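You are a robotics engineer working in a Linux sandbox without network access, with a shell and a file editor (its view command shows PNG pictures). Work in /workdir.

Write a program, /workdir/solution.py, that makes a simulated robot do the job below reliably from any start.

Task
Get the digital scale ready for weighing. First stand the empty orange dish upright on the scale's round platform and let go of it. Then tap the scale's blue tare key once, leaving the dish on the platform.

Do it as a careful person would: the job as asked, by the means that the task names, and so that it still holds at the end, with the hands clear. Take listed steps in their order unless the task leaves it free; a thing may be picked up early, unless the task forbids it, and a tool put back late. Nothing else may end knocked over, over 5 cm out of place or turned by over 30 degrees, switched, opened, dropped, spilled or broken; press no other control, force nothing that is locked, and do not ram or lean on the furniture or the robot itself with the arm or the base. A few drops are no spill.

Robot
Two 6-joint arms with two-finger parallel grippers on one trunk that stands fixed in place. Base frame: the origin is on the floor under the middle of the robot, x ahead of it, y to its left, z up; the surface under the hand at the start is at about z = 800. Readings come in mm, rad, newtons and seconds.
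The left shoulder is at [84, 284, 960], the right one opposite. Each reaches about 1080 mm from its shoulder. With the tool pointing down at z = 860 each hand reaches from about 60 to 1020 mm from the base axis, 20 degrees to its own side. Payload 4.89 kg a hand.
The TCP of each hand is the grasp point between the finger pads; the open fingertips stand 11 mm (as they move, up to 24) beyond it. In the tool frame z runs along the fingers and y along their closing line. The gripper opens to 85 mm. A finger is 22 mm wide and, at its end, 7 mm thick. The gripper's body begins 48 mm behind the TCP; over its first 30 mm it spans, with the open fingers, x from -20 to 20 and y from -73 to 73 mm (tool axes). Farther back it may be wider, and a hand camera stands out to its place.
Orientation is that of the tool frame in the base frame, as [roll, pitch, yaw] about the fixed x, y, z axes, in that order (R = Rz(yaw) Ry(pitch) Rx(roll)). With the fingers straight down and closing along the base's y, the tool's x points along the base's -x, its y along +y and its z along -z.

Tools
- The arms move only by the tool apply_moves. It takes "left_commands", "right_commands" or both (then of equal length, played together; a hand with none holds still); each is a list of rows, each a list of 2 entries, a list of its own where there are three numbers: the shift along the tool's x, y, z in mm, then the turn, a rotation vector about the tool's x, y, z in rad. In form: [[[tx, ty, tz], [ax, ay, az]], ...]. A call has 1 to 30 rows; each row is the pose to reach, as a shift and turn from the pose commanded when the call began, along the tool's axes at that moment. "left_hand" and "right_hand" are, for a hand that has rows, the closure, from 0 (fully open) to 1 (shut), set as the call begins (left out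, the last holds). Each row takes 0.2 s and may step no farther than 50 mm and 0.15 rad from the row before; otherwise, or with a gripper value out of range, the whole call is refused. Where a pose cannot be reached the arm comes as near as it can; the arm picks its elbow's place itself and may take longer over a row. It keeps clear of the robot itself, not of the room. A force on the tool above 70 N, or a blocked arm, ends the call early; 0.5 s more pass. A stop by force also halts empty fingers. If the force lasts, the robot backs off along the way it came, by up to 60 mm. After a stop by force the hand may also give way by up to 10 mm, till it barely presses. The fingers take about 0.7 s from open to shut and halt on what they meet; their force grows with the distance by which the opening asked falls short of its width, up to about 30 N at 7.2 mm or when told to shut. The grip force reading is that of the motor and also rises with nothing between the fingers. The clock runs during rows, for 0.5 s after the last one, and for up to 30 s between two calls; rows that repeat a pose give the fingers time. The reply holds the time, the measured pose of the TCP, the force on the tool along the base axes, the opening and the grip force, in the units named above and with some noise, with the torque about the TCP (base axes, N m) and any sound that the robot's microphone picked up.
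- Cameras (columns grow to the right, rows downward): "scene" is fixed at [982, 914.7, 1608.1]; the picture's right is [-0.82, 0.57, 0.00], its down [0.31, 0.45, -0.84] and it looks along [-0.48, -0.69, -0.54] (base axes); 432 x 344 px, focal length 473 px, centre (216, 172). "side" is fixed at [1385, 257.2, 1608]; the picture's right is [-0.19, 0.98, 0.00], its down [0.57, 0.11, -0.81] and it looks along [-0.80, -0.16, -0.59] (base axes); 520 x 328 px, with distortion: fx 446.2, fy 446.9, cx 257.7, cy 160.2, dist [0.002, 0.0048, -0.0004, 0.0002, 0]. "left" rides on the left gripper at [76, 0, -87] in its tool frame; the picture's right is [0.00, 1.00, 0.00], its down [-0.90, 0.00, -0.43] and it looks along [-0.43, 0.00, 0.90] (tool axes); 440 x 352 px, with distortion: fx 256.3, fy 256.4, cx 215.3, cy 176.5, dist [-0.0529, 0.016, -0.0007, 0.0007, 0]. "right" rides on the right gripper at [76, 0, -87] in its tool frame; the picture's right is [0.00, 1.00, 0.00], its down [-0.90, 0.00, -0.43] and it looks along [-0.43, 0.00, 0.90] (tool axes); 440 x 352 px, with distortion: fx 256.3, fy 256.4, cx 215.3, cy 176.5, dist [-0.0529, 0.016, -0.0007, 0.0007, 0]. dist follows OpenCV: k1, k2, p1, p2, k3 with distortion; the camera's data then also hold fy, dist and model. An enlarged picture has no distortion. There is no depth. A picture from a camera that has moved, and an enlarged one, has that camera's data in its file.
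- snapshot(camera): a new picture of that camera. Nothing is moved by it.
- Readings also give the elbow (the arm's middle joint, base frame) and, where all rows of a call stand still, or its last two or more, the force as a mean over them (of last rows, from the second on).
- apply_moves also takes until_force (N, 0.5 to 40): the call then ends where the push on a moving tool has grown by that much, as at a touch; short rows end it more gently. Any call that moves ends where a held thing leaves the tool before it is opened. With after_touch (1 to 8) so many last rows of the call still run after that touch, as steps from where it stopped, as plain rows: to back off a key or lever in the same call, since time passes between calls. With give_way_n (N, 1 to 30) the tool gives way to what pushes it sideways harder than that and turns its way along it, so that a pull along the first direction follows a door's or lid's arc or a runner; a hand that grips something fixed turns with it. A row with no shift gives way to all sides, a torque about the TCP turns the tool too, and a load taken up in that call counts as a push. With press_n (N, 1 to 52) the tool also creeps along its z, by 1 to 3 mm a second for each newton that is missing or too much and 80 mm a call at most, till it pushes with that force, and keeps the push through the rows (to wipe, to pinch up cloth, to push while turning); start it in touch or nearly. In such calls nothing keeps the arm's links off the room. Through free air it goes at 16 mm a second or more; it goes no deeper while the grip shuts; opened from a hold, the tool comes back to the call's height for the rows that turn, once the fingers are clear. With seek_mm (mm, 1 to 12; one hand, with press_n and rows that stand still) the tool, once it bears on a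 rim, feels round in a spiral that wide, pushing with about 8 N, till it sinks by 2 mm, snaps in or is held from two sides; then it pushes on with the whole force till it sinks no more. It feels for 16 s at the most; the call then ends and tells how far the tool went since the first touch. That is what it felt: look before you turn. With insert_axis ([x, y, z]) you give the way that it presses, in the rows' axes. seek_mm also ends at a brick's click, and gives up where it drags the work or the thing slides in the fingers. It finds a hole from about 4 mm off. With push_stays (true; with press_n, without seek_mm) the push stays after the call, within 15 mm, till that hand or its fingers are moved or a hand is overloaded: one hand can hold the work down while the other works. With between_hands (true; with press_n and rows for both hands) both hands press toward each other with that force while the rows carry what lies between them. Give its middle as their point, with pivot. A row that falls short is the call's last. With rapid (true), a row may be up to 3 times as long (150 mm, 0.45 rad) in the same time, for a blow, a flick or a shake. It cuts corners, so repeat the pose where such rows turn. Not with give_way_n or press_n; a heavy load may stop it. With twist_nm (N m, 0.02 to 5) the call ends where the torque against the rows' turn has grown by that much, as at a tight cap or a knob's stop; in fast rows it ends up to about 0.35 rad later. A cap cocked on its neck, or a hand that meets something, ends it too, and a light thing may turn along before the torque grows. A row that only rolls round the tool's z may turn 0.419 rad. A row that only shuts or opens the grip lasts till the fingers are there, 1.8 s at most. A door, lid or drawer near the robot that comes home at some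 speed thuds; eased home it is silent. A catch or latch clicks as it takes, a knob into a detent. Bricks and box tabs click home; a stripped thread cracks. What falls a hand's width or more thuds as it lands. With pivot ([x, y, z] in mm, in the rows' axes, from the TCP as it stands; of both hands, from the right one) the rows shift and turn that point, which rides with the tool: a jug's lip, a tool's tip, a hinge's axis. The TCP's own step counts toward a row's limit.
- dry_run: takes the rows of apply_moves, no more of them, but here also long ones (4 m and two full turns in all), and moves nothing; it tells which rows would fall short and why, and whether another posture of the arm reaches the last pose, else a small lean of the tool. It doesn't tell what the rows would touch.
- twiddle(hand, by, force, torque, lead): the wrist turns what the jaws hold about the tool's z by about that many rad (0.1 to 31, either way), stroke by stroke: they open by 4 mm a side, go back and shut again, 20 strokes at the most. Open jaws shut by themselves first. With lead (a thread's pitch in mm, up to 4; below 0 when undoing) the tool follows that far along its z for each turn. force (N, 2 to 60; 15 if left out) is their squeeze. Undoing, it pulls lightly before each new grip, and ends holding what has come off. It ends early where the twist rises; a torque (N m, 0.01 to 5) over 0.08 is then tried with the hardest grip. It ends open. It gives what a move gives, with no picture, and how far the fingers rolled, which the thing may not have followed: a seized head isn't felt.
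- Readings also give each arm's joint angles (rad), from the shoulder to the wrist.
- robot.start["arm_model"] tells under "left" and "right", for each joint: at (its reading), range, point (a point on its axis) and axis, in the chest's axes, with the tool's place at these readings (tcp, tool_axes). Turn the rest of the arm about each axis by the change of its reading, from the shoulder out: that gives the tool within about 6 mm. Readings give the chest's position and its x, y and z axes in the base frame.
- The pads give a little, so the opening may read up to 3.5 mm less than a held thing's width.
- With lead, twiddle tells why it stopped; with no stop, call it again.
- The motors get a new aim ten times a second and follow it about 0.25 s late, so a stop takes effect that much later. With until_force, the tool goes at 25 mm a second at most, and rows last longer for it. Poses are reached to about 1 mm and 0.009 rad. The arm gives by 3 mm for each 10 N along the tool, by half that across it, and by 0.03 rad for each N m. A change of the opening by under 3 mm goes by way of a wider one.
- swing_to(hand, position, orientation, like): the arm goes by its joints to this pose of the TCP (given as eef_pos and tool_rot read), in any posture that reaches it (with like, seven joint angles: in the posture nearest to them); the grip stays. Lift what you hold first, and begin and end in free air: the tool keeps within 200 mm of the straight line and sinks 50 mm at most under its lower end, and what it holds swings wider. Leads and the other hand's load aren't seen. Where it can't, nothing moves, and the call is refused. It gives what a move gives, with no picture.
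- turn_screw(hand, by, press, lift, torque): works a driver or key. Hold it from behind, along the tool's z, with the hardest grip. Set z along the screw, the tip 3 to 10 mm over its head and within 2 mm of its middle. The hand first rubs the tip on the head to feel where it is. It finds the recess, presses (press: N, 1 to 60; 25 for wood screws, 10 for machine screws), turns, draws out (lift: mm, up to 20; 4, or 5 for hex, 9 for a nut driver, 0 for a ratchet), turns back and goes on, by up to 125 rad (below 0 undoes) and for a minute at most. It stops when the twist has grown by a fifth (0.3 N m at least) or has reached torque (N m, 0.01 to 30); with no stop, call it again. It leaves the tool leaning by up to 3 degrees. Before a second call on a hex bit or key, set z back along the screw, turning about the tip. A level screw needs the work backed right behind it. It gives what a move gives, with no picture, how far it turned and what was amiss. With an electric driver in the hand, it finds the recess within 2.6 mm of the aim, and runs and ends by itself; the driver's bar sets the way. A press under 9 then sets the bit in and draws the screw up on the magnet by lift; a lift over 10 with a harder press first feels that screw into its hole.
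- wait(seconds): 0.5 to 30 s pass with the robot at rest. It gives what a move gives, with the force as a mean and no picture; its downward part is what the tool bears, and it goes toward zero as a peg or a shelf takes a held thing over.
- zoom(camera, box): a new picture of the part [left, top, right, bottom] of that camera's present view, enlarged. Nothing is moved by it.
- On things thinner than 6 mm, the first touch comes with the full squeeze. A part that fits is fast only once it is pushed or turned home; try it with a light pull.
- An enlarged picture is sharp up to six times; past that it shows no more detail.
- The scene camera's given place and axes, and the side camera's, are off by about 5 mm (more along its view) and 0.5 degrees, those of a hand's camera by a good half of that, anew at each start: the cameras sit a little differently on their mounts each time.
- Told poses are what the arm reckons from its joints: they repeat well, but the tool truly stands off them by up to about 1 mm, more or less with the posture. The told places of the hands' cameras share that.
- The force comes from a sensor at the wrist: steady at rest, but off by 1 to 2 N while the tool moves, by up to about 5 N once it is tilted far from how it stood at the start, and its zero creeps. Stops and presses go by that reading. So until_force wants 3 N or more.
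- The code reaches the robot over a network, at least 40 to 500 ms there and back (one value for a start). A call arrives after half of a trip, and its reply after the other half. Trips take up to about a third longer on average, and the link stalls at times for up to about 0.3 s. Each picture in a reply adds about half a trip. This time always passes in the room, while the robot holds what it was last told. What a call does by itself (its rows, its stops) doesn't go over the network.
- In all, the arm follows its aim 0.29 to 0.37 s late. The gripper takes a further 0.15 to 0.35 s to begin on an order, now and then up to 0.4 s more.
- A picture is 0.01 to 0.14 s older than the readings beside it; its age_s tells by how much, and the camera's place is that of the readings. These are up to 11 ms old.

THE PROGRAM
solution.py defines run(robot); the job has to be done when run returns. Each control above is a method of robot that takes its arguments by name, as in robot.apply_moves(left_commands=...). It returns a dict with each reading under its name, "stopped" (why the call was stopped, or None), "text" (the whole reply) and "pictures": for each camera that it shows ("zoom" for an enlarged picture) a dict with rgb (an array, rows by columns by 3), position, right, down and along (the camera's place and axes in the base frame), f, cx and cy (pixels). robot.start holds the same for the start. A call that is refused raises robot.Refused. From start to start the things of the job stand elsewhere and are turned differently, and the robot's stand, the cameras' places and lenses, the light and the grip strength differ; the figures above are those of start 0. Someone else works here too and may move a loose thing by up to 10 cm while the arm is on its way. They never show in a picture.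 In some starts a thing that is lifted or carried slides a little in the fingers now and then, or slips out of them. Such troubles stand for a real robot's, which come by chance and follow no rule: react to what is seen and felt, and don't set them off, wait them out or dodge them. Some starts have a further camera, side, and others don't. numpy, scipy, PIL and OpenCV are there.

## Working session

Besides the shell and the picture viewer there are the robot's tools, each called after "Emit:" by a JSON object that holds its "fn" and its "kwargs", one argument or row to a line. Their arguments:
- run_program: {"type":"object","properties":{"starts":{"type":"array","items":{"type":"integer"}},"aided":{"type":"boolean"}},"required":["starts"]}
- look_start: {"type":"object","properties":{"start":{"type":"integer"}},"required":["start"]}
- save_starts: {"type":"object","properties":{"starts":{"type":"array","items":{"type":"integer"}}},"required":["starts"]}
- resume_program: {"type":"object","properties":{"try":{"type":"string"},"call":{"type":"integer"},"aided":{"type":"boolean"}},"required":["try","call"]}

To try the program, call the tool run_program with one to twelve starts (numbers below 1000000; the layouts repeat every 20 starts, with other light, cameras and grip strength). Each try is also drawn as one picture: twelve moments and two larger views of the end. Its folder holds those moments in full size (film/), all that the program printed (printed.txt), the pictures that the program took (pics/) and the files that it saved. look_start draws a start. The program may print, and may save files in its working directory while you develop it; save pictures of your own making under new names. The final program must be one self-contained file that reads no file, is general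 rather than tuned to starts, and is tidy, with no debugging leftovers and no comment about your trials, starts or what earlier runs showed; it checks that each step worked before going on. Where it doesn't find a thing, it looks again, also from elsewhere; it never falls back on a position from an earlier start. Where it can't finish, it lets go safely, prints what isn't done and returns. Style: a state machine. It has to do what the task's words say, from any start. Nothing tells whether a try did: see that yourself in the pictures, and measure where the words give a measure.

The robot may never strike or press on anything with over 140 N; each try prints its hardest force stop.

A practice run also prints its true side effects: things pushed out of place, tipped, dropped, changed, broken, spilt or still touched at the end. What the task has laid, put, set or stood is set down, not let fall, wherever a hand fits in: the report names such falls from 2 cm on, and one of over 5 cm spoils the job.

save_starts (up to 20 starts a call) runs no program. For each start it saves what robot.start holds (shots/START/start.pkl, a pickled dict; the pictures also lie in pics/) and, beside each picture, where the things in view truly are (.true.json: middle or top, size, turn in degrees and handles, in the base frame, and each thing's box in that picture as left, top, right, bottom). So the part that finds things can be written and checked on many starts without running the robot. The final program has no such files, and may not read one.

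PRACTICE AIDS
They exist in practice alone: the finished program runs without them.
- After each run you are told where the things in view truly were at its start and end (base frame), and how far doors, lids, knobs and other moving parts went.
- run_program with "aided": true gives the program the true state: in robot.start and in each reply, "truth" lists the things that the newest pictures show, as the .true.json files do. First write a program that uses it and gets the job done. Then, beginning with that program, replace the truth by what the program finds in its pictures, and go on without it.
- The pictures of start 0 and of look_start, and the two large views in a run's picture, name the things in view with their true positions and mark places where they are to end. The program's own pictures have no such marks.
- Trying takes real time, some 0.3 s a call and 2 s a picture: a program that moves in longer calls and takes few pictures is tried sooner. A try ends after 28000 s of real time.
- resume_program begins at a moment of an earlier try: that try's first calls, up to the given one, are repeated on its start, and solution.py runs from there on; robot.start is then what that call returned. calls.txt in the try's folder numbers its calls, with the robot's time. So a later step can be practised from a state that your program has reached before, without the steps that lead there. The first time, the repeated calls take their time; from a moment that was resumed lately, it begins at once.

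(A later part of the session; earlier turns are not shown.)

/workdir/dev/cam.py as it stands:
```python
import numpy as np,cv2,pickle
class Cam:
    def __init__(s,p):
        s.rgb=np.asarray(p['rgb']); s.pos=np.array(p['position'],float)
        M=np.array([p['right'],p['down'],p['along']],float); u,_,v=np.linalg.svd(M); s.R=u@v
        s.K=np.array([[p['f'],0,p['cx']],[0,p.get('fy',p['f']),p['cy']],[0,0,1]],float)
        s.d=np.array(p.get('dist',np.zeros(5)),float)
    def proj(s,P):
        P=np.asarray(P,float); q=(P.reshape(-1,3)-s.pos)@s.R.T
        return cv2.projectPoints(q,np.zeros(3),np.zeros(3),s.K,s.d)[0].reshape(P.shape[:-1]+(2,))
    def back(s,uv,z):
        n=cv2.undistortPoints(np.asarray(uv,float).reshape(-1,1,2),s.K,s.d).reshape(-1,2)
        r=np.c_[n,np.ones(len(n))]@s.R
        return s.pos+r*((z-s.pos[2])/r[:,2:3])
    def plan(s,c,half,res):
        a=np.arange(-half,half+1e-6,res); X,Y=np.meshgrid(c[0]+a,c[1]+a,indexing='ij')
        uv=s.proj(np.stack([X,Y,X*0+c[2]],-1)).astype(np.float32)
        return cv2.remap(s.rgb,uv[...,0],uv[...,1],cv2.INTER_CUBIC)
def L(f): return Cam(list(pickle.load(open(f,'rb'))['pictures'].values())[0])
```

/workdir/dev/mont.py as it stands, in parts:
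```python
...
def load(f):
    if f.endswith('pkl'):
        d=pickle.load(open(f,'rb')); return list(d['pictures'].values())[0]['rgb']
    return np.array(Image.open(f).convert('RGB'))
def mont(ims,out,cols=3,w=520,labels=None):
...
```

Emit:
{"fn": "run_program", "kwargs": {
  "starts": [18],
  "aided": true
}}

```text
start 18: the program ran to its end; ended at 15 s after 8 calls; force stops 0; side effects: none; picture: runs/005_start18/film.png
truly, at the start (base frame, mm): plastic dish middle [295.0, 39.0, 818.0], turned 142.0 degrees; scale platform top [665.0, -7.0, 836.0], turned -90.0 degrees; tare key middle [564.0, -45.0, 826.0], slid to -0.0 (shut 0.0, open 2.0); spiral cracker middle [651.0, -263.0, 890.0], turned 90.0 degrees; spiral cracker middle [668.0, -266.0, 891.0], turned -31.0 degrees; spiral cracker middle [690.0, -247.0, 888.0], turned 111.0 degrees; spiral cracker middle [718.0, -277.0, 905.0], turned -84.0 degrees; spiral cracker middle [648.0, -271.0, 884.0], turned -81.0 degrees; spiral cracker middle [735.0, -264.0, 903.0], turned -120.0 degrees; spiral cracker middle [634.0, -312.0, 900.0], turned -104.0 degrees; spiral cracker middle [692.0, -288.0, 891.0], turned 124.0 degrees; spiral cracker middle [692.0, -280.0, 885.0], turned -37.0 degrees; spiral cracker middle [653.0, -328.0, 906.0], turned -138.0 degrees; spiral cracker middle [652.0, -301.0, 886.0], turned -38.0 degrees; spiral cracker middle [667.0, -322.0, 896.0], turned 92.0 degrees; spiral cracker middle [680.0, -258.0, 869.0], turned 157.0 degrees
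truly, at the end (base frame, mm): plastic dish middle [295.0, 39.0, 818.0], turned 142.0 degrees; scale platform top [665.0, -7.0, 836.0], turned -90.0 degrees; tare key middle [564.0, -45.0, 826.0], slid to -0.0 (shut 0.0, open 2.0); power key middle [564.0, -23.0, 826.0], slid to -0.0 (shut 0.0, open 2.0); spiral cracker middle [583.0, -112.0, 823.0], turned 29.0 degrees; spiral cracker middle [561.0, -115.0, 816.0], turned -80.0 degrees; digital scale middle [635.0, -6.0, 814.0], turned -92.0 degrees; spiral cracker middle [612.0, -111.0, 816.0], turned 10.0 degrees; round scale platform middle [665.0, -7.0, 831.0], turned -92.0 degrees; spiral cracker middle [612.0, -136.0, 821.0], turned -20.0 degrees; spiral cracker middle [636.0, -129.0, 827.0], turned 5.0 degrees; spiral cracker middle [655.0, -126.0, 821.0], turned -70.0 degrees; spiral cracker middle [608.0, -161.0, 816.0], turned -5.0 degrees; spiral cracker middle [676.0, -108.0, 816.0], turned 0.0 degrees; zip bag bundle middle [647.0, -159.0, 806.0], turned -91.0 degrees; spiral cracker middle [661.0, -155.0, 817.0], turned -10.0 degrees
truly, parts that move: tare key slides from 0 (shut) to 2 (open) mm: -0 at the start, -0 to 1.5 on the way, -0 at the end; power key slides from 0 (shut) to 2 (open) mm: -0 at the start, -0 to -0 on the way, -0 at the end
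go right [568.8 -43.2 954.4] err [-0.1  0.3 -0.2] [-0.004 -0.003  0.001] F [-0.5, -0.8, 0.1] M [0.09, -0.08, 0.04] w 0.0 21.1 None t 2.0 []
{'name': 'scale platform', 'top': [665.0, -7.0, 836.0], 'size': [110.0, 110.0], 'yaw': -90.0}
{'name': 'tare key', 'centre': [564.0, -45.0, 826.0], 'handles': [[564.0, -45.0, 828.0]], 'moves': 'slides', 'axis': [0.0, 0.0, -1.0], 'now': -0.0, 'shut_open': [0.0, 2.0]}
{'name': 'power key', 'centre': [564.0, -23.0, 826.0], 'handles': [[564.0, -23.0, 828.0]], 'moves': 'slides', 'axis': [0.0, 0.0, -1.0], 'now': -0.0, 'shut_open': [0.0, 2.0]}
{'name': 'digital scale', 'centre': [635.0, -6.0, 814.0], 'size': [124.0, 190.0, 29.0], 'yaw': -92.0, 'tilt': 0, 'foot_top_z': [800.0, 829.0]}
{'name': 'round scale platform', 'centre': [665.0, -7.0, 831.0], 'size': [117.0, 117.0, 9.0], 'yaw': -92.0, 'tilt': 0, 'foot_top_z': [827.0, 836.0]}
go right [568.8 -43.2 864.4] err [0.3 0.5 0.4] [-0.     0.004  0.001] F [-0.5, -0.6, 0.6] M [0.03, -0.07, 0.04] w 0.0 21.1 None t 4.0 []
[563.8559564  -44.39620889 826.2265498 ] [-0.3, -0.9, 1.7] stopped in row 10 (right hand): the force on the tool changed by as much as was asked; the commanded pose now lies on the row's line, as far along as the tool got 6.9 ['stopped', 'text', 'clock', 'chest position', 'chest axes', 'heard', 'truth', 'pictures']
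{'name': 'tare key', 'centre': [564.0, -45.0, 825.0], 'handles': [[564.0, -45.0, 827.0]], 'moves': 'slides', 'axis': [0.0, 0.0, -1.0], 'now': 1.5, 'shut_open': [0.0, 2.0]}
go right [564. -45. 888.] err [-0.6 -0.9 -0.3] [ 0.002 -0.005 -0.006] F [-0.5, -0.2, 0.2] M [0.04, -0.07, 0.0] w 0.0 21.1 None t 9.1 []
go right [564. -45. 862.] err [-0.1  0.9  0.1] [ 0.002 -0.003  0.004] F [-0.1, -0.3, 0.4] M [0.05, -0.01, 0.02] w 0.0 21.1 None t 10.5 []
['clock: 14.4', 'right_eef_pos: [563.9, -45.3, 870.9]', 'right_tool_rot: [3.136, -0.004, -3.138]', 'right_force: [0.7, 0.2, -0.2]', 'right_moment: [-0.04, 0.1, 0.0]', 'right_grip_width: 0.0', 'right_grip_force: 20.8', 'right_joint angles: [0.422, 0.471, 0.0, 1.712, 2.182, 1.566, 0.419]', 'right_elbow: [233.0, -334.2, 1339.0]', "right joints allow a turn about the tool's z of: [2.618, -3.491]", 'a touch in row 9; it went on from row 11', 'heard: click']
```

```bash
cd /workdir; cat > dev/col.py <<'E'
import sys,json; sys.path.insert(0,'dev')
from cam import *; from mont import mont
for s in range(20):
    d=pickle.load(open(f'shots/{s}/start.pkl','rb')); o=''
    for n in ['scene','side']:
        c=Cam(d['pictures'][n]); T={t['name']:t for t in json.load(open(f'shots/{s}/pics/000_{n}.true.json'))['things']}
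        if 'box' not in T['plastic dish']: o+=' none'; continue
        l,t,r,b=T['plastic dish']['box']; h=cv2.cvtColor(c.rgb,cv2.COLOR_RGB2HSV)[t:b,l:r]
        m=cv2.erode(((h[...,1]>100)&(h[...,0]<25)&(h[...,2]>60)).astype(np.uint8),np.ones((3,3)))>0
        o+=f' | {n} H{np.percentile(h[m][:,0],[2,50,98])} S{np.percentile(h[m][:,1],[2,50,98]).round()} V{np.percentile(h[m][:,2],[2,50,98]).round()}'
    print(s,o)
ims=[]
for s in [1,2,3,5,7,8,9,11,12,13,15,16]:
    d=pickle.load(open(f'shots/{s}/start.pkl','rb')); ims.append(d['pictures']['left' if s%2 else 'right']['rgb'])
mont(ims,'dev/m.png',4,380)
E
python dev/col.py
```

```text
0  | scene H[15. 16. 17.] S[135. 180. 192.] V[153. 207. 222.] | side H[14. 15. 16.] S[135. 184. 194.] V[107. 196. 212.]
1  | scene H[15. 16. 17.] S[127. 180. 190.] V[128. 177. 194.] | side H[15. 16. 17.] S[127. 177. 188.] V[125. 160. 173.]
2  | scene H[14. 16. 17.] S[118. 163. 176.] V[150. 176. 189.] | side H[15. 16. 16.] S[141. 168. 184.] V[154. 178. 196.]
3  | scene H[15. 16. 17.] S[131. 172. 182.] V[193. 212. 225.] | side H[15. 17. 17.] S[125. 174. 184.] V[136. 198. 210.]
4  | scene H[14. 15. 16.] S[134. 186. 202.] V[ 95. 215. 232.] | side H[15. 16. 16.] S[133. 181. 192.] V[180. 232. 251.]
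5  | scene H[15. 16. 17.] S[145. 179. 192.] V[129. 159. 171.] | side H[16. 17. 17.] S[131. 179. 188.] V[157. 181. 197.]
6  | scene H[14. 16. 16.] S[141. 183. 196.] V[106. 183. 198.] | side H[14. 15. 16.] S[137. 183. 191.] V[179. 218. 233.]
7  | scene H[15. 16. 17.] S[141. 176. 190.] V[167. 204. 222.] | side H[15. 16. 17.] S[131. 177. 184.] V[198. 220. 233.]
8  | scene H[14. 15. 16.] S[139. 185. 194.] V[ 90. 163. 176.] | side H[14. 15. 16.] S[143. 185. 193.] V[132. 183. 197.]
9  | scene H[14. 16. 16.] S[133. 168. 184.] V[182. 197. 212.] | side H[14. 15. 16.] S[139. 174. 183.] V[189. 209. 226.]
10  | scene H[13. 14. 15.] S[153. 181. 200.] V[138. 206. 227.] | side H[15. 16. 17.] S[136. 183. 192.] V[165. 221. 238.]
11  | scene H[15. 16. 17.] S[139. 172. 185.] V[176. 195. 214.] | side H[14. 15. 16.] S[134. 180. 193.] V[115. 226. 248.]
12  | scene H[15. 16. 16.] S[141. 178. 192.] V[114. 210. 224.] | side H[14. 15. 16.] S[139. 174. 193.] V[170. 202. 219.]
13  | scene H[16. 16. 17.] S[123. 174. 184.] V[151. 209. 228.] | side H[15. 16. 18.] S[137. 178. 187.] V[220. 251. 255.]
14  | scene H[16. 17. 17.] S[131. 174. 181.] V[165. 211. 228.] | side H[15. 16. 17.] S[125. 171. 185.] V[169. 206. 226.]
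15  | scene H[15. 16. 17.] S[145. 174. 191.] V[133. 156. 169.] | side H[14. 15. 16.] S[122. 164. 192.] V[141. 166. 193.]
16  | scene H[15. 16. 17.] S[132. 181. 192.] V[185. 211. 227.] | side H[14. 16. 16.] S[134. 174. 185.] V[187. 208. 220.]
17  | scene H[14. 16. 16.] S[129. 173. 187.] V[182. 204. 220.] | side H[15. 16. 16.] S[145. 181. 191.] V[165. 187. 207.]
18  | scene H[15. 17. 17.] S[122. 166. 178.] V[159. 182. 197.] | side H[15. 16. 17.] S[131. 172. 181.] V[157. 192. 206.]
19  | scene H[15. 16. 17.] S[128. 176. 189.] V[189. 213. 227.] | side H[15. 16. 17.] S[133. 180. 190.] V[151. 233. 248.]
```

View /workdir/dev/m.png

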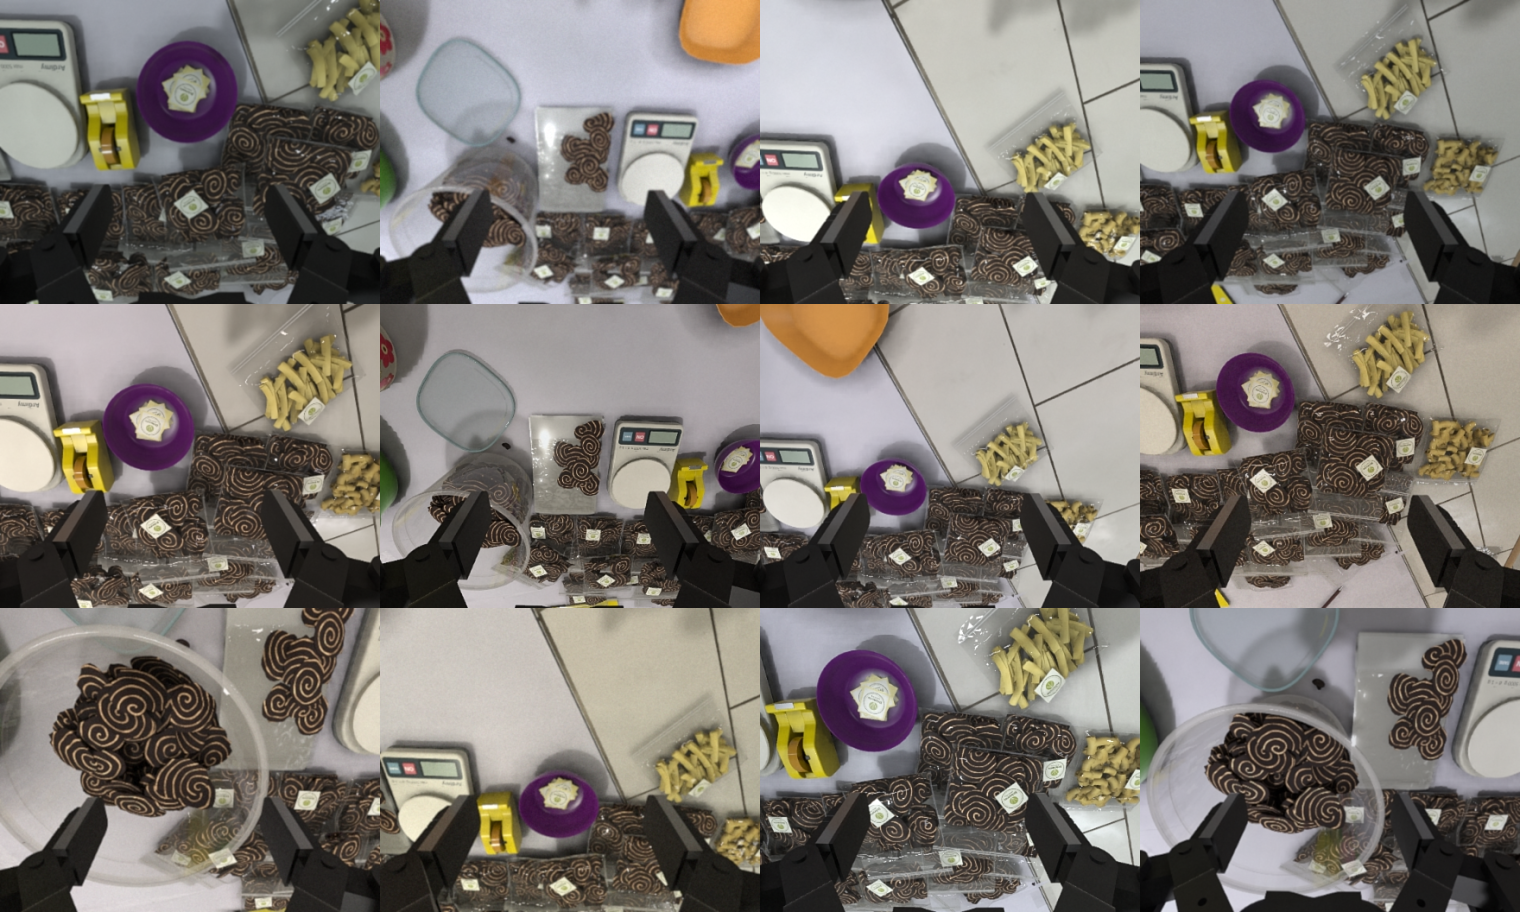

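```bash
cd /workdir; cat > solution.py <<'E'
"""Stand the orange dish on the scale's platform, then tap the blue tare key once.

One hand pinches the dish's sloping wall, carries it in over the scale's key side, sets it
down by touch and then taps the key with shut fingers. Poses are 4 x 4 matrices in the base
frame; lengths are in mm, angles in rad and forces in N.
"""
from collections import Counter

import cv2
import numpy as np
from scipy.ndimage import gaussian_filter1d, map_coordinates
from scipy.optimize import least_squares
from scipy.spatial.transform import Rotation

TABLE_Z = 800.0

# The dish, from the middle of its foot: a rounded square whose walls lean outward.
DISH_RINGS = ((75.0, 36.0), (57.0, 4.0), (50.0, 0.0))  # half width, height
DISH_HALF, DISH_HEIGHT = DISH_RINGS[0]
DISH_SQUARENESS = 3.36
DISH_AREA = 20300.0
WALL_LEAN = np.radians(29)

# The scale, from the table under the platform's middle; its x runs toward the keys.
PLATFORM_HEIGHT, PLATFORM_RADIUS = 36.0, 58.5
BODY_BACK, BODY_FRONT, BODY_HALF_WIDTH = -65.0, 125.0, 62.0
BODY_SHADE = 200
PANEL = dict(middle=(100.0, 0.0, 26.0), half=(16.7, 56.7), shade=60)
DISPLAY = dict(middle=(100.0, -24.5, 26.0), half=(11.4, 25.4), shade=150)
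POWER_KEY = dict(middle=(100.0, 19.0, 28.0), half=(9.0, 8.5), shade=150)
TARE_KEY = dict(middle=(100.0, 42.0, 28.0), half=(9.0, 8.5), shade=155)
FASCIA = (PANEL, DISPLAY, POWER_KEY, TARE_KEY)

# The hand.
FINGERS_DOWN = np.diag([-1.0, 1.0, -1.0, 1.0])
TIP_LENGTH = 23.5  # shut fingertips beyond the TCP
OPEN, AJAR, SHUT = 0.0, 0.63, 1.0
WALL_WIDTHS = (1.0, 12.0)  # opening read while the wall is between the pads
ROW_TURN, ROWS_PER_CALL = 0.13, 22

# Heights above the table, and other distances.
TRAVEL_HEIGHT = 340.0
LOW_CARRY = 28.0
HIGH_CARRY = PLATFORM_HEIGHT + 10.0
HOVER_HEIGHT = PLATFORM_HEIGHT + 15.0
GATE = BODY_FRONT + DISH_HALF + 15.0  # where the dish lines up in front of the scale
STAND_OFF = 58.0  # along the fingers, before the grip and after the release
CENTRED = 9.0


# ---------------------------------------------------------------- geometry

def shift(x=0.0, y=0.0, z=0.0):
    pose = np.eye(4)
    pose[:3, 3] = x, y, z
    return pose


def turn(x=0.0, y=0.0, z=0.0):
    pose = np.eye(4)
    pose[:3, :3] = Rotation.from_rotvec([x, y, z]).as_matrix()
    return pose


def level_pose(x, y, z, yaw=0.0):
    return shift(x, y, z) @ turn(z=yaw)


def hand_above(point, height, yaw=0.0):
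    """Tool pose with the fingers down, over a point, at a height above the table."""
    return level_pose(point[0], point[1], TABLE_Z + height, yaw) @ FINGERS_DOWN


def transform(pose, points):
    return np.asarray(points, float) @ pose[:3, :3].T + pose[:3, 3]


def relative(frame, pose):
    return np.linalg.inv(frame) @ pose


def rotvec_of(pose):
    return Rotation.from_matrix(pose[:3, :3]).as_rotvec()


def yaw_of(pose):
    return np.arctan2(pose[1, 0], pose[0, 0])


def tilt_of(pose):
    return np.arccos(min(1.0, abs(pose[2, 2])))


def distance(a, b):
    return np.linalg.norm(a[:3, 3] - b[:3, 3])


def dish_ring(half, height):
    angle = np.linspace(0, 2 * np.pi, 48, endpoint=False)
    cos, sin = np.cos(angle), np.sin(angle)
    radius = half / (abs(cos) ** DISH_SQUARENESS + abs(sin) ** DISH_SQUARENESS) ** (1 / DISH_SQUARENESS)
    return np.c_[radius * cos, radius * sin, np.full_like(angle, height)]


DISH_POINTS = np.vstack([dish_ring(*ring) for ring in DISH_RINGS])

# The tool in the dish's frame when it pinches the wall on the dish's +x side.
WALL_GRIP = (shift(DISH_HALF - 0.5, 0, DISH_HEIGHT + 0.5) @ turn(y=WALL_LEAN)
             @ turn(z=np.pi / 2) @ FINGERS_DOWN)


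def quarter_turns(dish):
    """The four poses in which the dish looks the same."""
    return [dish @ turn(z=k * np.pi / 2) for k in range(4)]


def dish_travel(a, b):
    """The farthest that any part of the dish moves between two poses."""
    return np.linalg.norm(transform(a, DISH_POINTS) - transform(b, DISH_POINTS), axis=1).max()


def foot_height(dish):
    return transform(dish, DISH_POINTS)[:, 2].min() - TABLE_Z


def ground_height(scale, point, margin=14.0):
    """Height of the scale under or close beside a point; zero over the bare table."""
    x, y, _ = transform(np.linalg.inv(scale), point)
    if np.hypot(x, y) < PLATFORM_RADIUS + margin:
        return PLATFORM_HEIGHT
    if BODY_BACK - margin < x < BODY_FRONT + margin and abs(y) < BODY_HALF_WIDTH + margin:
        return TARE_KEY["middle"][2]
    return 0.0


def stands_on_platform(dish, scale):
    local = relative(scale, dish)
    leaves_keys_free = transform(local, DISH_POINTS)[:, 0].max() < DISH_HALF + CENTRED
    return (np.hypot(*local[:2, 3]) < CENTRED and abs(local[2, 3] - PLATFORM_HEIGHT) < 6
            and tilt_of(dish) < 0.06 and leaves_keys_free)


# ---------------------------------------------------------------- pictures

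class View:
    """A picture with its camera model; mount corrects the camera's told pose."""

    def __init__(self, picture, mount=np.eye(4)):
        self.rgb = np.ascontiguousarray(picture["rgb"], np.uint8)
        self.hsv = cv2.cvtColor(cv2.GaussianBlur(self.rgb, (0, 0), 0.7), cv2.COLOR_RGB2HSV)
        self.grey = self.rgb.mean(axis=2)
        self.told = shift(*picture["position"])
        u, _, vt = np.linalg.svd(np.c_[picture["right"], picture["down"], picture["along"]])
        self.told[:3, :3] = u @ vt
        self.mount = mount
        self.lens = np.array([[picture["f"], 0, picture["cx"]],
                              [0, picture.get("fy", picture["f"]), picture["cy"]], [0, 0, 1]], float)
        self.distortion = np.array(picture.get("dist", np.zeros(5)), float)

    @property
    def pose(self):
        return self.told @ self.mount

    def pixel_size(self, point):
        return np.linalg.norm(point - self.pose[:3, 3]) / self.lens[0, 0]

    def project(self, points):
        local = transform(np.linalg.inv(self.pose), points).reshape(-1, 3)
        local[:, 2] = np.maximum(local[:, 2], 1.0)
        pixels = cv2.projectPoints(local, np.zeros(3), np.zeros(3), self.lens, self.distortion)[0]
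        return pixels.reshape(np.shape(points)[:-1] + (2,))

    def locate(self, pixels, height):
        """The points seen at these pixels, given their height above the table."""
        flat = cv2.undistortPoints(np.array(pixels, float).reshape(-1, 1, 2), self.lens, self.distortion)
        rays = np.c_[flat[:, 0], np.ones(len(flat))] @ self.pose[:3, :3].T
        eye = self.pose[:3, 3]
        return eye + rays * ((TABLE_Z + height - eye[2]) / np.minimum(rays[:, 2], -1e-3))[:, None]

    def sample(self, channel, points):
        """A channel's values where these points are seen; NaN outside the picture."""
        pixels = self.project(points)
        return map_coordinates(channel.astype(float), [pixels[..., 1], pixels[..., 0]], order=1, cval=np.nan)

    def blobs(self, mask, height):
        """(area in mm2, middle, contour) of the mask's blobs in reach, the largest first."""
        found = []
        for contour in cv2.findContours(mask.astype(np.uint8), cv2.RETR_EXTERNAL, cv2.CHAIN_APPROX_NONE)[0]:
            if len(contour) < 6:
                continue
            points = self.locate(contour, height)
            if np.hypot(points[:, 0], points[:, 1]).max() < 1200:
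                area = cv2.contourArea(points[:, :2].astype(np.float32))
                found.append((area, (points.min(axis=0) + points.max(axis=0)) / 2, contour[:, 0]))
        return sorted(found, key=lambda blob: -blob[0])


def grid(xs, ys, z):
    return np.array([(x, y, z) for x in xs for y in ys], float)


def disc(radius):
    return cv2.getStructuringElement(cv2.MORPH_ELLIPSE, (2 * radius + 1, 2 * radius + 1))


def clutter_beside(view, dish):
    """Share of the table beyond the dish's +x wall that is coloured or dark rather than bare."""
    strip = transform(dish, grid(np.arange(DISH_HALF + 15, DISH_HALF + 100, 5), np.arange(-35, 36, 5), 25))
    saturation, value = (view.sample(view.hsv[..., k], strip) for k in (1, 2))
    return np.mean((saturation > 90) | (value < 0.3 * np.percentile(view.hsv[..., 2], 80)))


# ---------------------------------------------------------------- seeing the scale

def fascia_pattern():
    """Points on and round the key panel, with the shade that each should have."""
    points = grid(np.arange(78, 122, 3), np.arange(-59, 60, 3), PANEL["middle"][2])
    shades = np.full(len(points), BODY_SHADE)
    for part in FASCIA:
        shades[(abs(points - part["middle"])[:, :2] < part["half"]).all(axis=1)] = part["shade"]
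    return points, shades


def fascia_edges():
    """Points on the outlines of the panel's parts, with normals from dark to bright."""
    points, normals = [], []
    for part in FASCIA:
        for axis, side in ((0, -1), (0, 1), (1, -1), (1, 1)):
            outward, along = side * np.eye(3)[axis], np.eye(3)[1 - axis]
            reach = part["half"][1 - axis] - 4
            for step in np.linspace(-reach, reach, int(reach / 2.5) + 3):
                points.append(part["middle"] + outward * part["half"][axis] + along * step)
                normals.append(outward if part is PANEL else -outward)
    return np.array(points), np.array(normals)


PATTERN_POINTS, PATTERN_SHADES = fascia_pattern()
EDGE_POINTS, EDGE_NORMALS = fascia_edges()


def fascia_likeness(view, scale):
    grey = view.sample(view.grey, transform(scale, PATTERN_POINTS))
    seen = np.isfinite(grey)
    if seen.mean() < 0.7 or grey[seen].std() < 1:
        return 0.0
    return np.corrcoef(np.log(grey[seen] + 10), np.log(PATTERN_SHADES[seen]))[0, 1]


def tare_key_is_blue(view, scale):
    spots = transform(scale, TARE_KEY["middle"] + grid((-5, 5), (-4, 0, 4), 0))
    red, blue = (view.sample(view.rgb[..., k], spots).mean() for k in (0, 2))
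    return blue > red


def trace_edges(view, scale, reach):
    """(indices, pixels) of the fascia's edges that show near where this pose puts them."""
    offsets = np.arange(-reach, reach + 0.01, 0.2)
    lines = transform(scale, EDGE_POINTS[:, None] + EDGE_NORMALS[:, None] * offsets[:, None])
    grey = view.sample(view.grey, lines)
    slope = np.nan_to_num(gaussian_filter1d(grey, 3, axis=1, order=1, mode="nearest"))
    indices = np.flatnonzero(np.isfinite(grey).all(axis=1) & (slope.max(axis=1) > 0.6))
    return indices, view.project(lines[np.arange(len(lines)), slope.argmax(axis=1)])[indices]


def edge_errors(view, scale, edges):
    indices, pixels = edges
    local = transform(np.linalg.inv(scale), view.locate(pixels, EDGE_POINTS[indices, 2]))
    return ((local - EDGE_POINTS[indices]) * EDGE_NORMALS[indices]).sum(axis=1)


def nudged(scale, x, y, yaw):
    return scale @ level_pose(x, y, 0, yaw)


def refine_scale(view, scale):
    for reach in (5.0, 3.0):
        edges = trace_edges(view, scale, reach)
        if len(edges[0]) < len(EDGE_POINTS) / 2:
            return None
        fit = least_squares(lambda x: edge_errors(view, nudged(scale, *x), edges), np.zeros(3),
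                            x_scale=[1, 1, 0.01], loss="cauchy", f_scale=reach / 5)
        scale = nudged(scale, *fit.x)
    agreeing = np.sum(abs(fit.fun) < max(1.2, view.pixel_size(scale[:3, 3])))
    return scale if agreeing > len(EDGE_POINTS) / 2 else None


def find_scale(view):
    """The scale's pose, found by its red key and the panel round it, or None."""
    hue, saturation, value = cv2.split(view.hsv)
    red = ((hue > 164) | (hue < 6)) & (saturation > 55) & (value > 50)
    red = cv2.morphologyEx(red.astype(np.uint8), cv2.MORPH_CLOSE, disc(1))
    key_x, key_y, key_height = POWER_KEY["middle"]
    spots = [middle for area, middle, _ in view.blobs(red, key_height) if 60 < area < 600]
    guesses = [level_pose(x, y, TABLE_Z, yaw) @ shift(-key_x, -key_y)
               for x, y, _ in spots[:25] for yaw in np.radians(np.arange(0, 360, 4))]
    rated = sorted(((fascia_likeness(view, guess), guess) for guess in guesses), key=lambda pair: -pair[0])
    for likeness, guess in rated[:4]:
        scale = refine_scale(view, guess) if likeness > 0.35 else None
        if scale is not None and fascia_likeness(view, scale) > 0.5 and tare_key_is_blue(view, scale):
            return scale
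    return None


def calibrate_mount(sightings):
    """(scale, mount) that make the (view, scale) sightings of one hand camera agree, or None."""
    traced = [(view, trace_edges(view, scale, 3.0)) for view, scale in sightings]
    mount_spread = np.array([3.0] * 3 + [0.006] * 3)

    def unpack(x):
        return nudged(sightings[-1][1], *x[:3]), shift(*x[3:6]) @ turn(*x[6:])

    def errors(x):
        scale, mount = unpack(x)
        for view, _ in traced:
            view.mount = mount
        return np.concatenate([edge_errors(view, scale, edges) for view, edges in traced])

    fit = least_squares(lambda x: np.r_[np.arcsinh(errors(x)), 2 * x[3:] / mount_spread], np.zeros(9),
                        x_scale=np.r_[1, 1, 0.01, mount_spread])
    return unpack(fit.x) if np.percentile(abs(errors(fit.x)), 85) < 2.0 else None


# ---------------------------------------------------------------- seeing the dish

def orange_blob(view, rim_height=DISH_HEIGHT):
    """(middle, contour) of the orange blob that is large enough to be the dish, or None."""
    hue, saturation, value = cv2.split(view.hsv)
    orange = (hue >= 9) & (hue <= 20) & (saturation > 125) & (value > 50)
    core = cv2.morphologyEx(orange.astype(np.uint8), cv2.MORPH_OPEN, disc(2))
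    # A blurred edge lies where the colour has half of its strength, whatever is behind it.
    strength = view.rgb[..., 0].astype(np.float32) - view.rgb[..., 2]
    strong = strength > 0.5 * cv2.dilate(strength * core, disc(4))
    mask = (cv2.erode(core, disc(2)) > 0) | ((cv2.dilate(core, disc(2)) > 0) & strong & (hue <= 20))
    for area, middle, contour in view.blobs(mask, rim_height):
        if 0.25 * DISH_AREA < area < 2.5 * DISH_AREA:
            return middle, contour
    return None


def free_outline(view, contour):
    """The part of a hand camera's contour that neither the border nor the dark fingers made."""
    rows, columns = view.grey.shape
    x, y = contour.T
    value = view.hsv[..., 2]
    dark_beside = cv2.erode(value, disc(4))[y, x] < 0.5 * cv2.dilate(value, disc(4))[y, x]
    by_fingers = dark_beside & (y > view.lens[1, 2])
    return contour[(x > 2) & (y > 2) & (x < columns - 3) & (y < rows - 3) & ~by_fingers][::3].astype(float)


def outline_errors(view, dish, outline):
    """How many pixels each outline point lies outside the silhouette of the dish."""
    pixels = view.project(transform(dish, DISH_POINTS))
    hull = pixels[cv2.convexHull(pixels.astype(np.float32), returnPoints=False)[:, 0]]
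    sides = np.roll(hull, -1, axis=0) - hull
    normals = np.c_[sides[:, 1], -sides[:, 0]] / (np.linalg.norm(sides, axis=1)[:, None] + 1e-9)
    return (outline @ normals.T - (hull * normals).sum(axis=1)).max(axis=1) + 0.5


def fit_dish(view, outline, guesses, spread):
    """The dish's pose that best explains the outline, or None if none does.

    spread is how far the pose is expected to differ from a guess: a shift and a turn in its axes.
    """
    spread = np.array(spread, float)

    def posed(guess, x):
        return guess @ shift(*(x * spread)[:3]) @ turn(*(x * spread)[3:])

    def errors(x, guess, softness):
        off = outline_errors(view, posed(guess, x), outline)
        return np.r_[np.sign(off) * softness * np.sqrt(np.log1p((off / softness) ** 2)), 2 * x]

    fits = []
    for guess in guesses:
        x = np.zeros(6)
        for softness in (8.0, 1.2):
            fit = least_squares(errors, x, args=(guess, softness), max_nfev=30, ftol=1e-4)
            x = fit.x
        fits.append((fit.cost, posed(guess, x)))
    dish = min(fits, key=lambda pair: pair[0])[1]
    agreeing = abs(outline_errors(view, dish, outline)) < 2.5
    spokes = outline[agreeing] - view.project(transform(dish, [0, 0, DISH_HEIGHT]))
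    sectors = np.unique(np.arctan2(spokes[:, 1], spokes[:, 0]) // np.radians(20))
    return dish if agreeing.mean() > 0.6 and len(sectors) >= 10 else None


def find_dish(view):
    """The pose of the dish in a hand camera's view from above, or None."""
    blob = orange_blob(view)
    if blob is None:
        return None
    outline = free_outline(view, blob[1])
    if len(outline) < 40:
        return None
    guesses = []
    for height in (0.0, PLATFORM_HEIGHT):
        x, y, _ = view.locate(view.project(blob[0]), height + DISH_HEIGHT)[0]
        guesses += [level_pose(x, y, TABLE_Z + height, yaw) for yaw in np.radians([0, 30, 60])]
    dish = fit_dish(view, outline, guesses, [30, 30, 15, 0.1, 0.1, 1])
    if dish is None:
        return None
    # A dish that seems to stand flat gets the height of what it stands on.
    for height in (0.0, PLATFORM_HEIGHT):
        if abs(dish[2, 3] - TABLE_Z - height) < 7 and tilt_of(dish) < 0.06:
            flat = level_pose(*dish[:2, 3], TABLE_Z + height, yaw_of(dish))
            return fit_dish(view, outline, [flat], [30, 30, 0.01, 1e-4, 1e-4, 1])
    return dish


def track_dish(view, expected, spread):
    """The pose of the dish near an expected one in a hand camera's view, or None."""
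    blob = orange_blob(view, expected[2, 3] - TABLE_Z + DISH_HEIGHT)
    if blob is None:
        return None
    outline = free_outline(view, blob[1])
    return fit_dish(view, outline, [expected], spread) if len(outline) >= 40 else None


# ---------------------------------------------------------------- moving

class Arm:
    """One arm, moved by poses in the base frame."""

    def __init__(self, robot, name, readings):
        self.robot, self.name, self.readings = robot, name, readings
        self.side = 1 if name == "left" else -1
        self.mount = np.eye(4)

    @property
    def pose(self):
        pose = shift(*self.readings[f"{self.name}_eef_pos"])
        pose[:3, :3] = Rotation.from_euler("xyz", self.readings[f"{self.name}_tool_rot"]).as_matrix()
        return pose

    @property
    def holds_wall(self):
        return WALL_WIDTHS[0] < self.readings[f"{self.name}_grip_width"] < WALL_WIDTHS[1]

    def look(self):
        return View(self.robot.snapshot(camera=self.name)["pictures"][self.name], self.mount)

    def heading(self, pose):
        """The hand's turn about the vertical, counted within the full turn that the wrist allows."""
        lowest = -np.pi - 0.5 * self.side
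        return (yaw_of(pose @ FINGERS_DOWN) - lowest) % (2 * np.pi) + lowest

    def path(self, goals, step=35.0, pivot=(0, 0, 0)):
        """Row by row poses through the goals; the pivot, a point of the tool, goes straight."""
        poses = [self.pose]
        for goal in goals:
            a, b = poses[-1] @ shift(*pivot), goal @ shift(*pivot)
            way = b[:3, 3] - a[:3, 3]
            swing = self.heading(b) - self.heading(a)
            lean = rotvec_of(relative(turn(z=swing) @ a, b))
            count = int(max(np.linalg.norm(way) / step, (abs(swing) + np.linalg.norm(lean)) / ROW_TURN)) + 1
            for part in np.arange(1, count + 1) / count:
                pose = turn(z=swing * part) @ a @ turn(*(lean * part))
                pose[:3, 3] = a[:3, 3] + way * part
                poses.append(pose @ shift(*np.negative(pivot)))
        return poses[1:]

    def commands(self, poses):
        steps = [relative(self.pose, pose) for pose in poses]
        return {f"{self.name}_commands": [[step[:3, 3].tolist(), rotvec_of(step).tolist()] for step in steps]}

    def play(self, poses, closure=None, **options):
        if closure is not None:
            options[f"{self.name}_hand"] = closure
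        reply = self.robot.apply_moves(**self.commands(poses), **options)
        self.readings.update(reply)
        return reply

    def reaches(self, *goals):
        poses = self.path(goals)
        sparse = poses[::-(len(poses) // 30 + 1)][::-1]
        try:
            return "fall short" not in self.robot.dry_run(**self.commands(sparse))["text"]
        except self.robot.Refused:
            return False

    def move(self, *goals, closure=None, **path_options):
        """Go through the goals; tells whether the hand arrived."""
        poses = self.path(goals, **path_options)
        for first in range(0, len(poses), ROWS_PER_CALL):
            part = poses[first:first + ROWS_PER_CALL]
            if self.play(part + part[-1:], closure)["stopped"] or distance(self.pose, part[-1]) > 8:
                return False
        return True

    def feel(self, goal, step, force):
        """Go toward the goal until something is touched; tells whether something was."""
        return bool(self.play(self.path([goal], step), until_force=force)["stopped"])

    def set_fingers(self, closure):
        self.play([self.pose] * 5, closure)

    def rise(self, height):
        return self.move(shift(z=max(0.0, TABLE_Z + height - self.pose[2, 3])) @ self.pose)


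# ---------------------------------------------------------------- the job

class Job:
    """The state machine: each state is a method that returns the next one."""

    MOST_VISITS = 10
    RESTING_SPREAD = (30, 30, 1.5, 0.01, 0.01, 0.5)
    HELD_SPREAD = (8, 8, 8, 0.08, 0.04, 0.08)

    def __init__(self, robot):
        self.robot = robot
        readings = dict(robot.start)
        self.arm, self.idle_arm = Arm(robot, "left", readings), Arm(robot, "right", readings)
        self.room_cameras = [name for name in ("scene", "side") if name in robot.start["pictures"]]
        self.visits = Counter()
        self.scale = None
        self.dish = None  # once a wall is chosen, the dish's +x points to it
        self.overview = None
        self.in_hand = None  # the dish in the tool's frame while it is held
        self.failed_grips = []
        self.placed = False
        self.tapped = False

    def run(self):
        state = self.make_room
        while state is not None:
            self.visits[state.__name__] += 1
            if self.visits[state.__name__] > self.MOST_VISITS:
                return self.give_up(f"{state.__name__} did not lead on")
            print(state.__name__)
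            try:
                state = state()
            except self.robot.Refused as refusal:
                state = self.setback(f"refused: {refusal}", self.recover)

    # -- helpers

    @staticmethod
    def setback(what, next_state):
        print(f"  {what}")
        return next_state

    def search(self):
        """Views to search in: the room's cameras, then the hand's from all over the table."""
        for name in self.room_cameras:
            yield View(self.robot.snapshot(camera=name)["pictures"][name])
        self.arm.rise(TRAVEL_HEIGHT)
        for x, y in ((550, 0), (300, 0), (300, 280), (550, 280), (550, -230), (330, -200)):
            viewpoint = hand_above((x, y * self.arm.side), TRAVEL_HEIGHT)
            if self.arm.reaches(viewpoint) and self.arm.move(viewpoint, closure=OPEN):
                yield self.arm.look()

    def look_down_on_dish(self, spot):
        """Find the dish from above a spot, from other angles if need be; tells whether it was seen."""
        for yaw, back in ((0.0, 40), (0.7, 10), (-0.7, 10)):
            viewpoint = hand_above(spot, 270, yaw) @ shift(x=back)
            if not (self.arm.reaches(viewpoint) and self.arm.move(viewpoint, closure=OPEN)):
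                continue
            view = self.arm.look()
            dish, blob = find_dish(view), orange_blob(view)
            if dish is not None:
                self.dish, self.overview = dish, view
                return True
            if blob is None:
                return False
            spot = blob[0]
        return False

    def update_scale(self, view):
        """Follow the scale if it has moved; tells whether it was seen."""
        scale = find_scale(view)
        if scale is not None and distance(scale, self.scale) > 4:
            self.scale = scale
        return scale is not None

    def still_held(self):
        """Measure how the dish sits in the fingers; tells whether it is still there."""
        if not self.arm.holds_wall:
            return False
        view = self.arm.look()
        dish = track_dish(view, self.arm.pose @ self.in_hand, self.HELD_SPREAD)
        if dish is None or distance(dish @ WALL_GRIP, self.arm.pose) > 35:
            return False
        self.dish, self.in_hand = dish, relative(self.arm.pose, dish)
        self.update_scale(view)
        return True

    def carry_through(self, *dishes, step=25.0):
        """Take the held dish through these poses; tells whether it arrived in the hand."""
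        goals = [dish @ np.linalg.inv(self.in_hand) for dish in dishes]
        return self.arm.move(*goals, step=step, pivot=self.in_hand[:3, 3]) and self.still_held()

    def route(self, dish):
        """Level poses of the dish from just above where it stands to the front of the scale."""
        ahead, aside = relative(self.scale, dish)[:2, 3]
        if np.hypot(ahead, aside) < GATE:
            return [level_pose(*dish[:2, 3], TABLE_Z + HOVER_HEIGHT, yaw_of(dish))]
        height = LOW_CARRY if ahead > GATE else HIGH_CARRY
        return [level_pose(*dish[:2, 3], TABLE_Z + height, yaw_of(dish)),
                self.scale @ shift(GATE, 0, height), self.scale @ shift(GATE, 0, HIGH_CARRY)]

    def grip_cost(self, dish):
        """How poor a choice the dish's +x wall is."""
        grip = dish @ WALL_GRIP
        outer_tip = transform(grip, [0, 23, TIP_LENGTH - 2])
        cramped = outer_tip[2] < TABLE_Z + ground_height(self.scale, outer_tip) + 1
        swing = abs(self.arm.heading(grip) - self.arm.heading(self.scale @ WALL_GRIP))
        failures = sum(distance(grip, failed) < 30 for failed in self.failed_grips)
        return (swing + 5 * clutter_beside(self.overview, dish) + 4 * tilt_of(grip)
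                + 2 * failures + 20 * cramped)

    def let_go(self):
        self.arm.set_fingers(AJAR)
        self.in_hand = None
        self.arm.move(self.arm.pose @ shift(z=-STAND_OFF), step=15)

    def empty_hand(self):
        """Lower a held dish until it is borne, let go of it and lift the hand clear."""
        if self.in_hand is not None:
            if self.arm.holds_wall:
                drop = foot_height(self.arm.pose @ self.in_hand) + 6
                self.arm.feel(shift(z=-drop) @ self.arm.pose, max(1.5, drop / 28), 4)
            self.let_go()
        self.arm.rise(200)

    def give_up(self, why):
        try:
            self.empty_hand()
        except self.robot.Refused as refusal:
            print(f"The hand could not be cleared: {refusal}")
        steps = (("the dish is not on the platform", self.placed), ("the tare key is not tapped", self.tapped))
        print(f"Stopped, as {why}. Not done:", "; ".join(text for text, done in steps if not done) or "the last check")

    # -- states

    def make_room(self):
        park = hand_above((450, 520 * self.idle_arm.side), TRAVEL_HEIGHT + 60)
        if self.arm.rise(TRAVEL_HEIGHT) and self.idle_arm.rise(TRAVEL_HEIGHT) and self.idle_arm.move(park):
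            return self.seek_scale
        return self.setback("an arm fell short", self.make_room)

    def seek_scale(self):
        for view in self.search():
            scale = find_scale(view)
            if scale is not None:
                self.scale = scale
                return self.measure_scale
        return self.setback("the scale is not seen", self.change_arm)

    def measure_scale(self):
        """See the keys with the wrist turned three ways, which also shows how the camera is mounted."""
        sightings = []
        for height, yaw in ((210, -1.2), (150, 0.0), (170, 1.2)):
            viewpoint = hand_above(transform(self.scale, PANEL["middle"]), height, yaw)
            if self.arm.reaches(viewpoint) and self.arm.move(viewpoint, closure=OPEN):
                view = self.arm.look()
                scale = find_scale(view)
                if scale is not None:
                    self.scale = scale
                    sightings.append((view, scale))
        calibration = calibrate_mount(sightings) if len(sightings) >= 2 else None
        if calibration is None:
            again = self.seek_scale if self.visits["measure_scale"] % 2 else self.change_arm
            return self.setback("too few views of the scale agree", again)
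        self.scale, self.arm.mount = calibration
        return self.seek_dish

    def seek_dish(self):
        if self.dish is not None and self.look_down_on_dish(self.dish[:3, 3]):
            return self.judge_dish
        for view in self.search():
            blob = orange_blob(view)
            if blob is not None and self.look_down_on_dish(blob[0]):
                return self.judge_dish
        return self.setback("the dish is not seen", self.change_arm)

    def judge_dish(self):
        self.update_scale(self.overview)
        self.placed = stands_on_platform(self.dish, self.scale)
        if self.tapped:
            return self.finish
        return self.aim_at_key if self.placed else self.choose_wall

    def choose_wall(self):
        for dish in sorted(quarter_turns(self.dish), key=self.grip_cost):
            grip = dish @ WALL_GRIP
            ready = grip @ shift(z=-STAND_OFF)
            onward = [pose @ WALL_GRIP for pose in self.route(dish) + [self.scale @ shift(z=PLATFORM_HEIGHT)]]
            if self.arm.reaches(shift(z=80) @ ready, ready, grip, *onward):
                self.dish = dish
                return self.approach
        return self.setback("no wall of the dish is in reach", self.change_arm)

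    def change_arm(self):
        if self.visits["change_arm"] > 3:
            return self.give_up("neither arm got on")
        self.arm, self.idle_arm = self.idle_arm, self.arm
        return self.make_room

    def approach(self):
        """Line the fingers up with the wall, following the dish if it is not quite where it was."""
        ready = self.dish @ WALL_GRIP @ shift(z=-STAND_OFF)
        goals = [shift(z=80) @ ready, ready]
        for _ in range(3):
            if not self.arm.move(*goals, closure=AJAR, step=28):
                self.failed_grips.append(self.dish @ WALL_GRIP)
                return self.setback("the hand did not get to the dish", self.recover)
            dish = track_dish(self.arm.look(), self.dish, self.RESTING_SPREAD)
            if dish is None or dish_travel(dish, self.dish) > 25:
                break
            lined_up, self.dish = dish_travel(dish, self.dish) < 5, dish
            if lined_up:
                return self.grip
            goals = [dish @ WALL_GRIP @ shift(z=-STAND_OFF)]
        return self.setback("the dish is not where it was", self.recover)

    def grip(self):
        grip = self.dish @ WALL_GRIP
        blocked = self.arm.feel(grip, 5, 5)
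        dish = None if blocked else track_dish(self.arm.look(), self.dish, self.RESTING_SPREAD)
        if dish is not None and dish_travel(dish, self.dish) < 8:
            self.arm.set_fingers(SHUT)
            if self.arm.holds_wall:
                self.in_hand = relative(self.arm.pose, dish)
                return self.lift
        self.failed_grips.append(grip)
        self.let_go()
        return self.setback("the wall is not between the fingers", self.recover)

    def lift(self):
        rise = self.route(self.dish)[0][2, 3] - TABLE_Z - foot_height(self.dish)
        if self.carry_through(shift(z=rise) @ self.arm.pose @ self.in_hand, step=12):
            return self.carry
        return self.setback("the dish did not come up in the hand", self.recover)

    def carry(self):
        if self.carry_through(*self.route(self.dish)):
            return self.hover
        return self.setback("the dish did not get to the scale in the hand", self.recover)

    def hover(self):
        """Bring the dish level over the platform, making up for any sliding in the fingers."""
        goal = self.scale @ shift(z=HOVER_HEIGHT)
        sag = max(0.0, HIGH_CARRY - foot_height(self.dish))
        if not self.carry_through(shift(z=sag) @ self.dish, goal):
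            return self.setback("the dish did not get over the platform in the hand", self.recover)
        if dish_travel(self.dish, self.scale @ shift(z=HOVER_HEIGHT)) > 4:
            return self.setback("the dish is not squarely over the platform", self.hover)
        return self.set_down

    def set_down(self):
        seat = self.scale @ shift(z=PLATFORM_HEIGHT)
        touched = self.arm.feel(shift(z=-8) @ seat @ np.linalg.inv(self.in_hand), 1.6, 3.5)
        if not self.still_held():
            return self.setback("the dish is no longer in the hand", self.recover)
        if not touched or dish_travel(self.dish, seat) > 7:
            return self.setback("the dish is not seated", self.hover)
        return self.release

    def release(self):
        self.let_go()
        self.arm.rise(200)
        return self.seek_dish

    def recover(self):
        self.empty_hand()
        return self.seek_scale if self.scale is None else self.seek_dish

    def over_key(self, gap):
        """Shut fingertips this far over the tare key, a little away from the dish and the other key."""
        spot = transform(self.scale, np.add(TARE_KEY["middle"], (1, 1, 0)))
        return hand_above(spot, TARE_KEY["middle"][2] + TIP_LENGTH + gap, yaw_of(self.scale) + np.pi)

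    def aim_at_key(self):
        goals = self.over_key(120), self.over_key(60)
        if not self.arm.reaches(*goals, self.over_key(-8)):
            return self.setback("the key is out of reach", self.change_arm)
        if not self.arm.move(*goals, closure=SHUT):
            return self.setback("the hand did not get to the key", self.recover)
        if not self.update_scale(self.arm.look()):
            self.arm.rise(200)
            return self.setback("the key is not seen", self.seek_scale)
        if distance(self.over_key(60), goals[1]) > 6:
            return self.setback("the scale is not where it was", self.recover)
        return self.tap

    def tap(self):
        """Press until the key bottoms and back off in the same call; the key's click confirms it."""
        if self.arm.feel(self.over_key(8), 5, 5):
            return self.setback("something is in the way of the key", self.recover)
        back_off = 24
        stroke = self.arm.path([self.over_key(-8)], step=1.6)
        reply = self.arm.play(stroke + [self.over_key(-8 + back_off * k / 2) for k in (1, 2, 2)],
                              until_force=4.5, after_touch=3)
        depth = self.over_key(back_off)[2, 3] - self.arm.pose[2, 3]
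        clicked = "click" in str(reply.get("heard", ""))
        # A stroke that went below the key's top has pressed it, heard or not, and is not repeated.
        self.tapped = clicked or depth > 1.0
        print(f"  stroke ended {depth:.1f} mm below the key's top, {'a' if clicked else 'no'} click heard")
        self.arm.rise(200)
        return self.seek_dish

    def finish(self):
        if not self.placed:
            return self.give_up("the dish was off its place after the tap")
        off_centre = np.hypot(*relative(self.scale, self.dish)[:2, 3])
        print(f"Done: the dish stands {off_centre:.1f} mm from the platform's middle and the tare key was tapped.")
        return None


def run(robot):
    Job(robot).run()
E
cat > dev/t1.py <<'E'
import sys,json,pickle,time; sys.path.insert(0,'.')
from solution import *
np.set_printoptions(precision=1,suppress=True)
for s in range(20):
    d=pickle.load(open(f'shots/{s}/start.pkl','rb')); o=''
    T={t['name']:t for t in json.load(open(f'shots/{s}/pics/000_scene.true.json'))['things']}
    for n in ['scene','side','left','right']:
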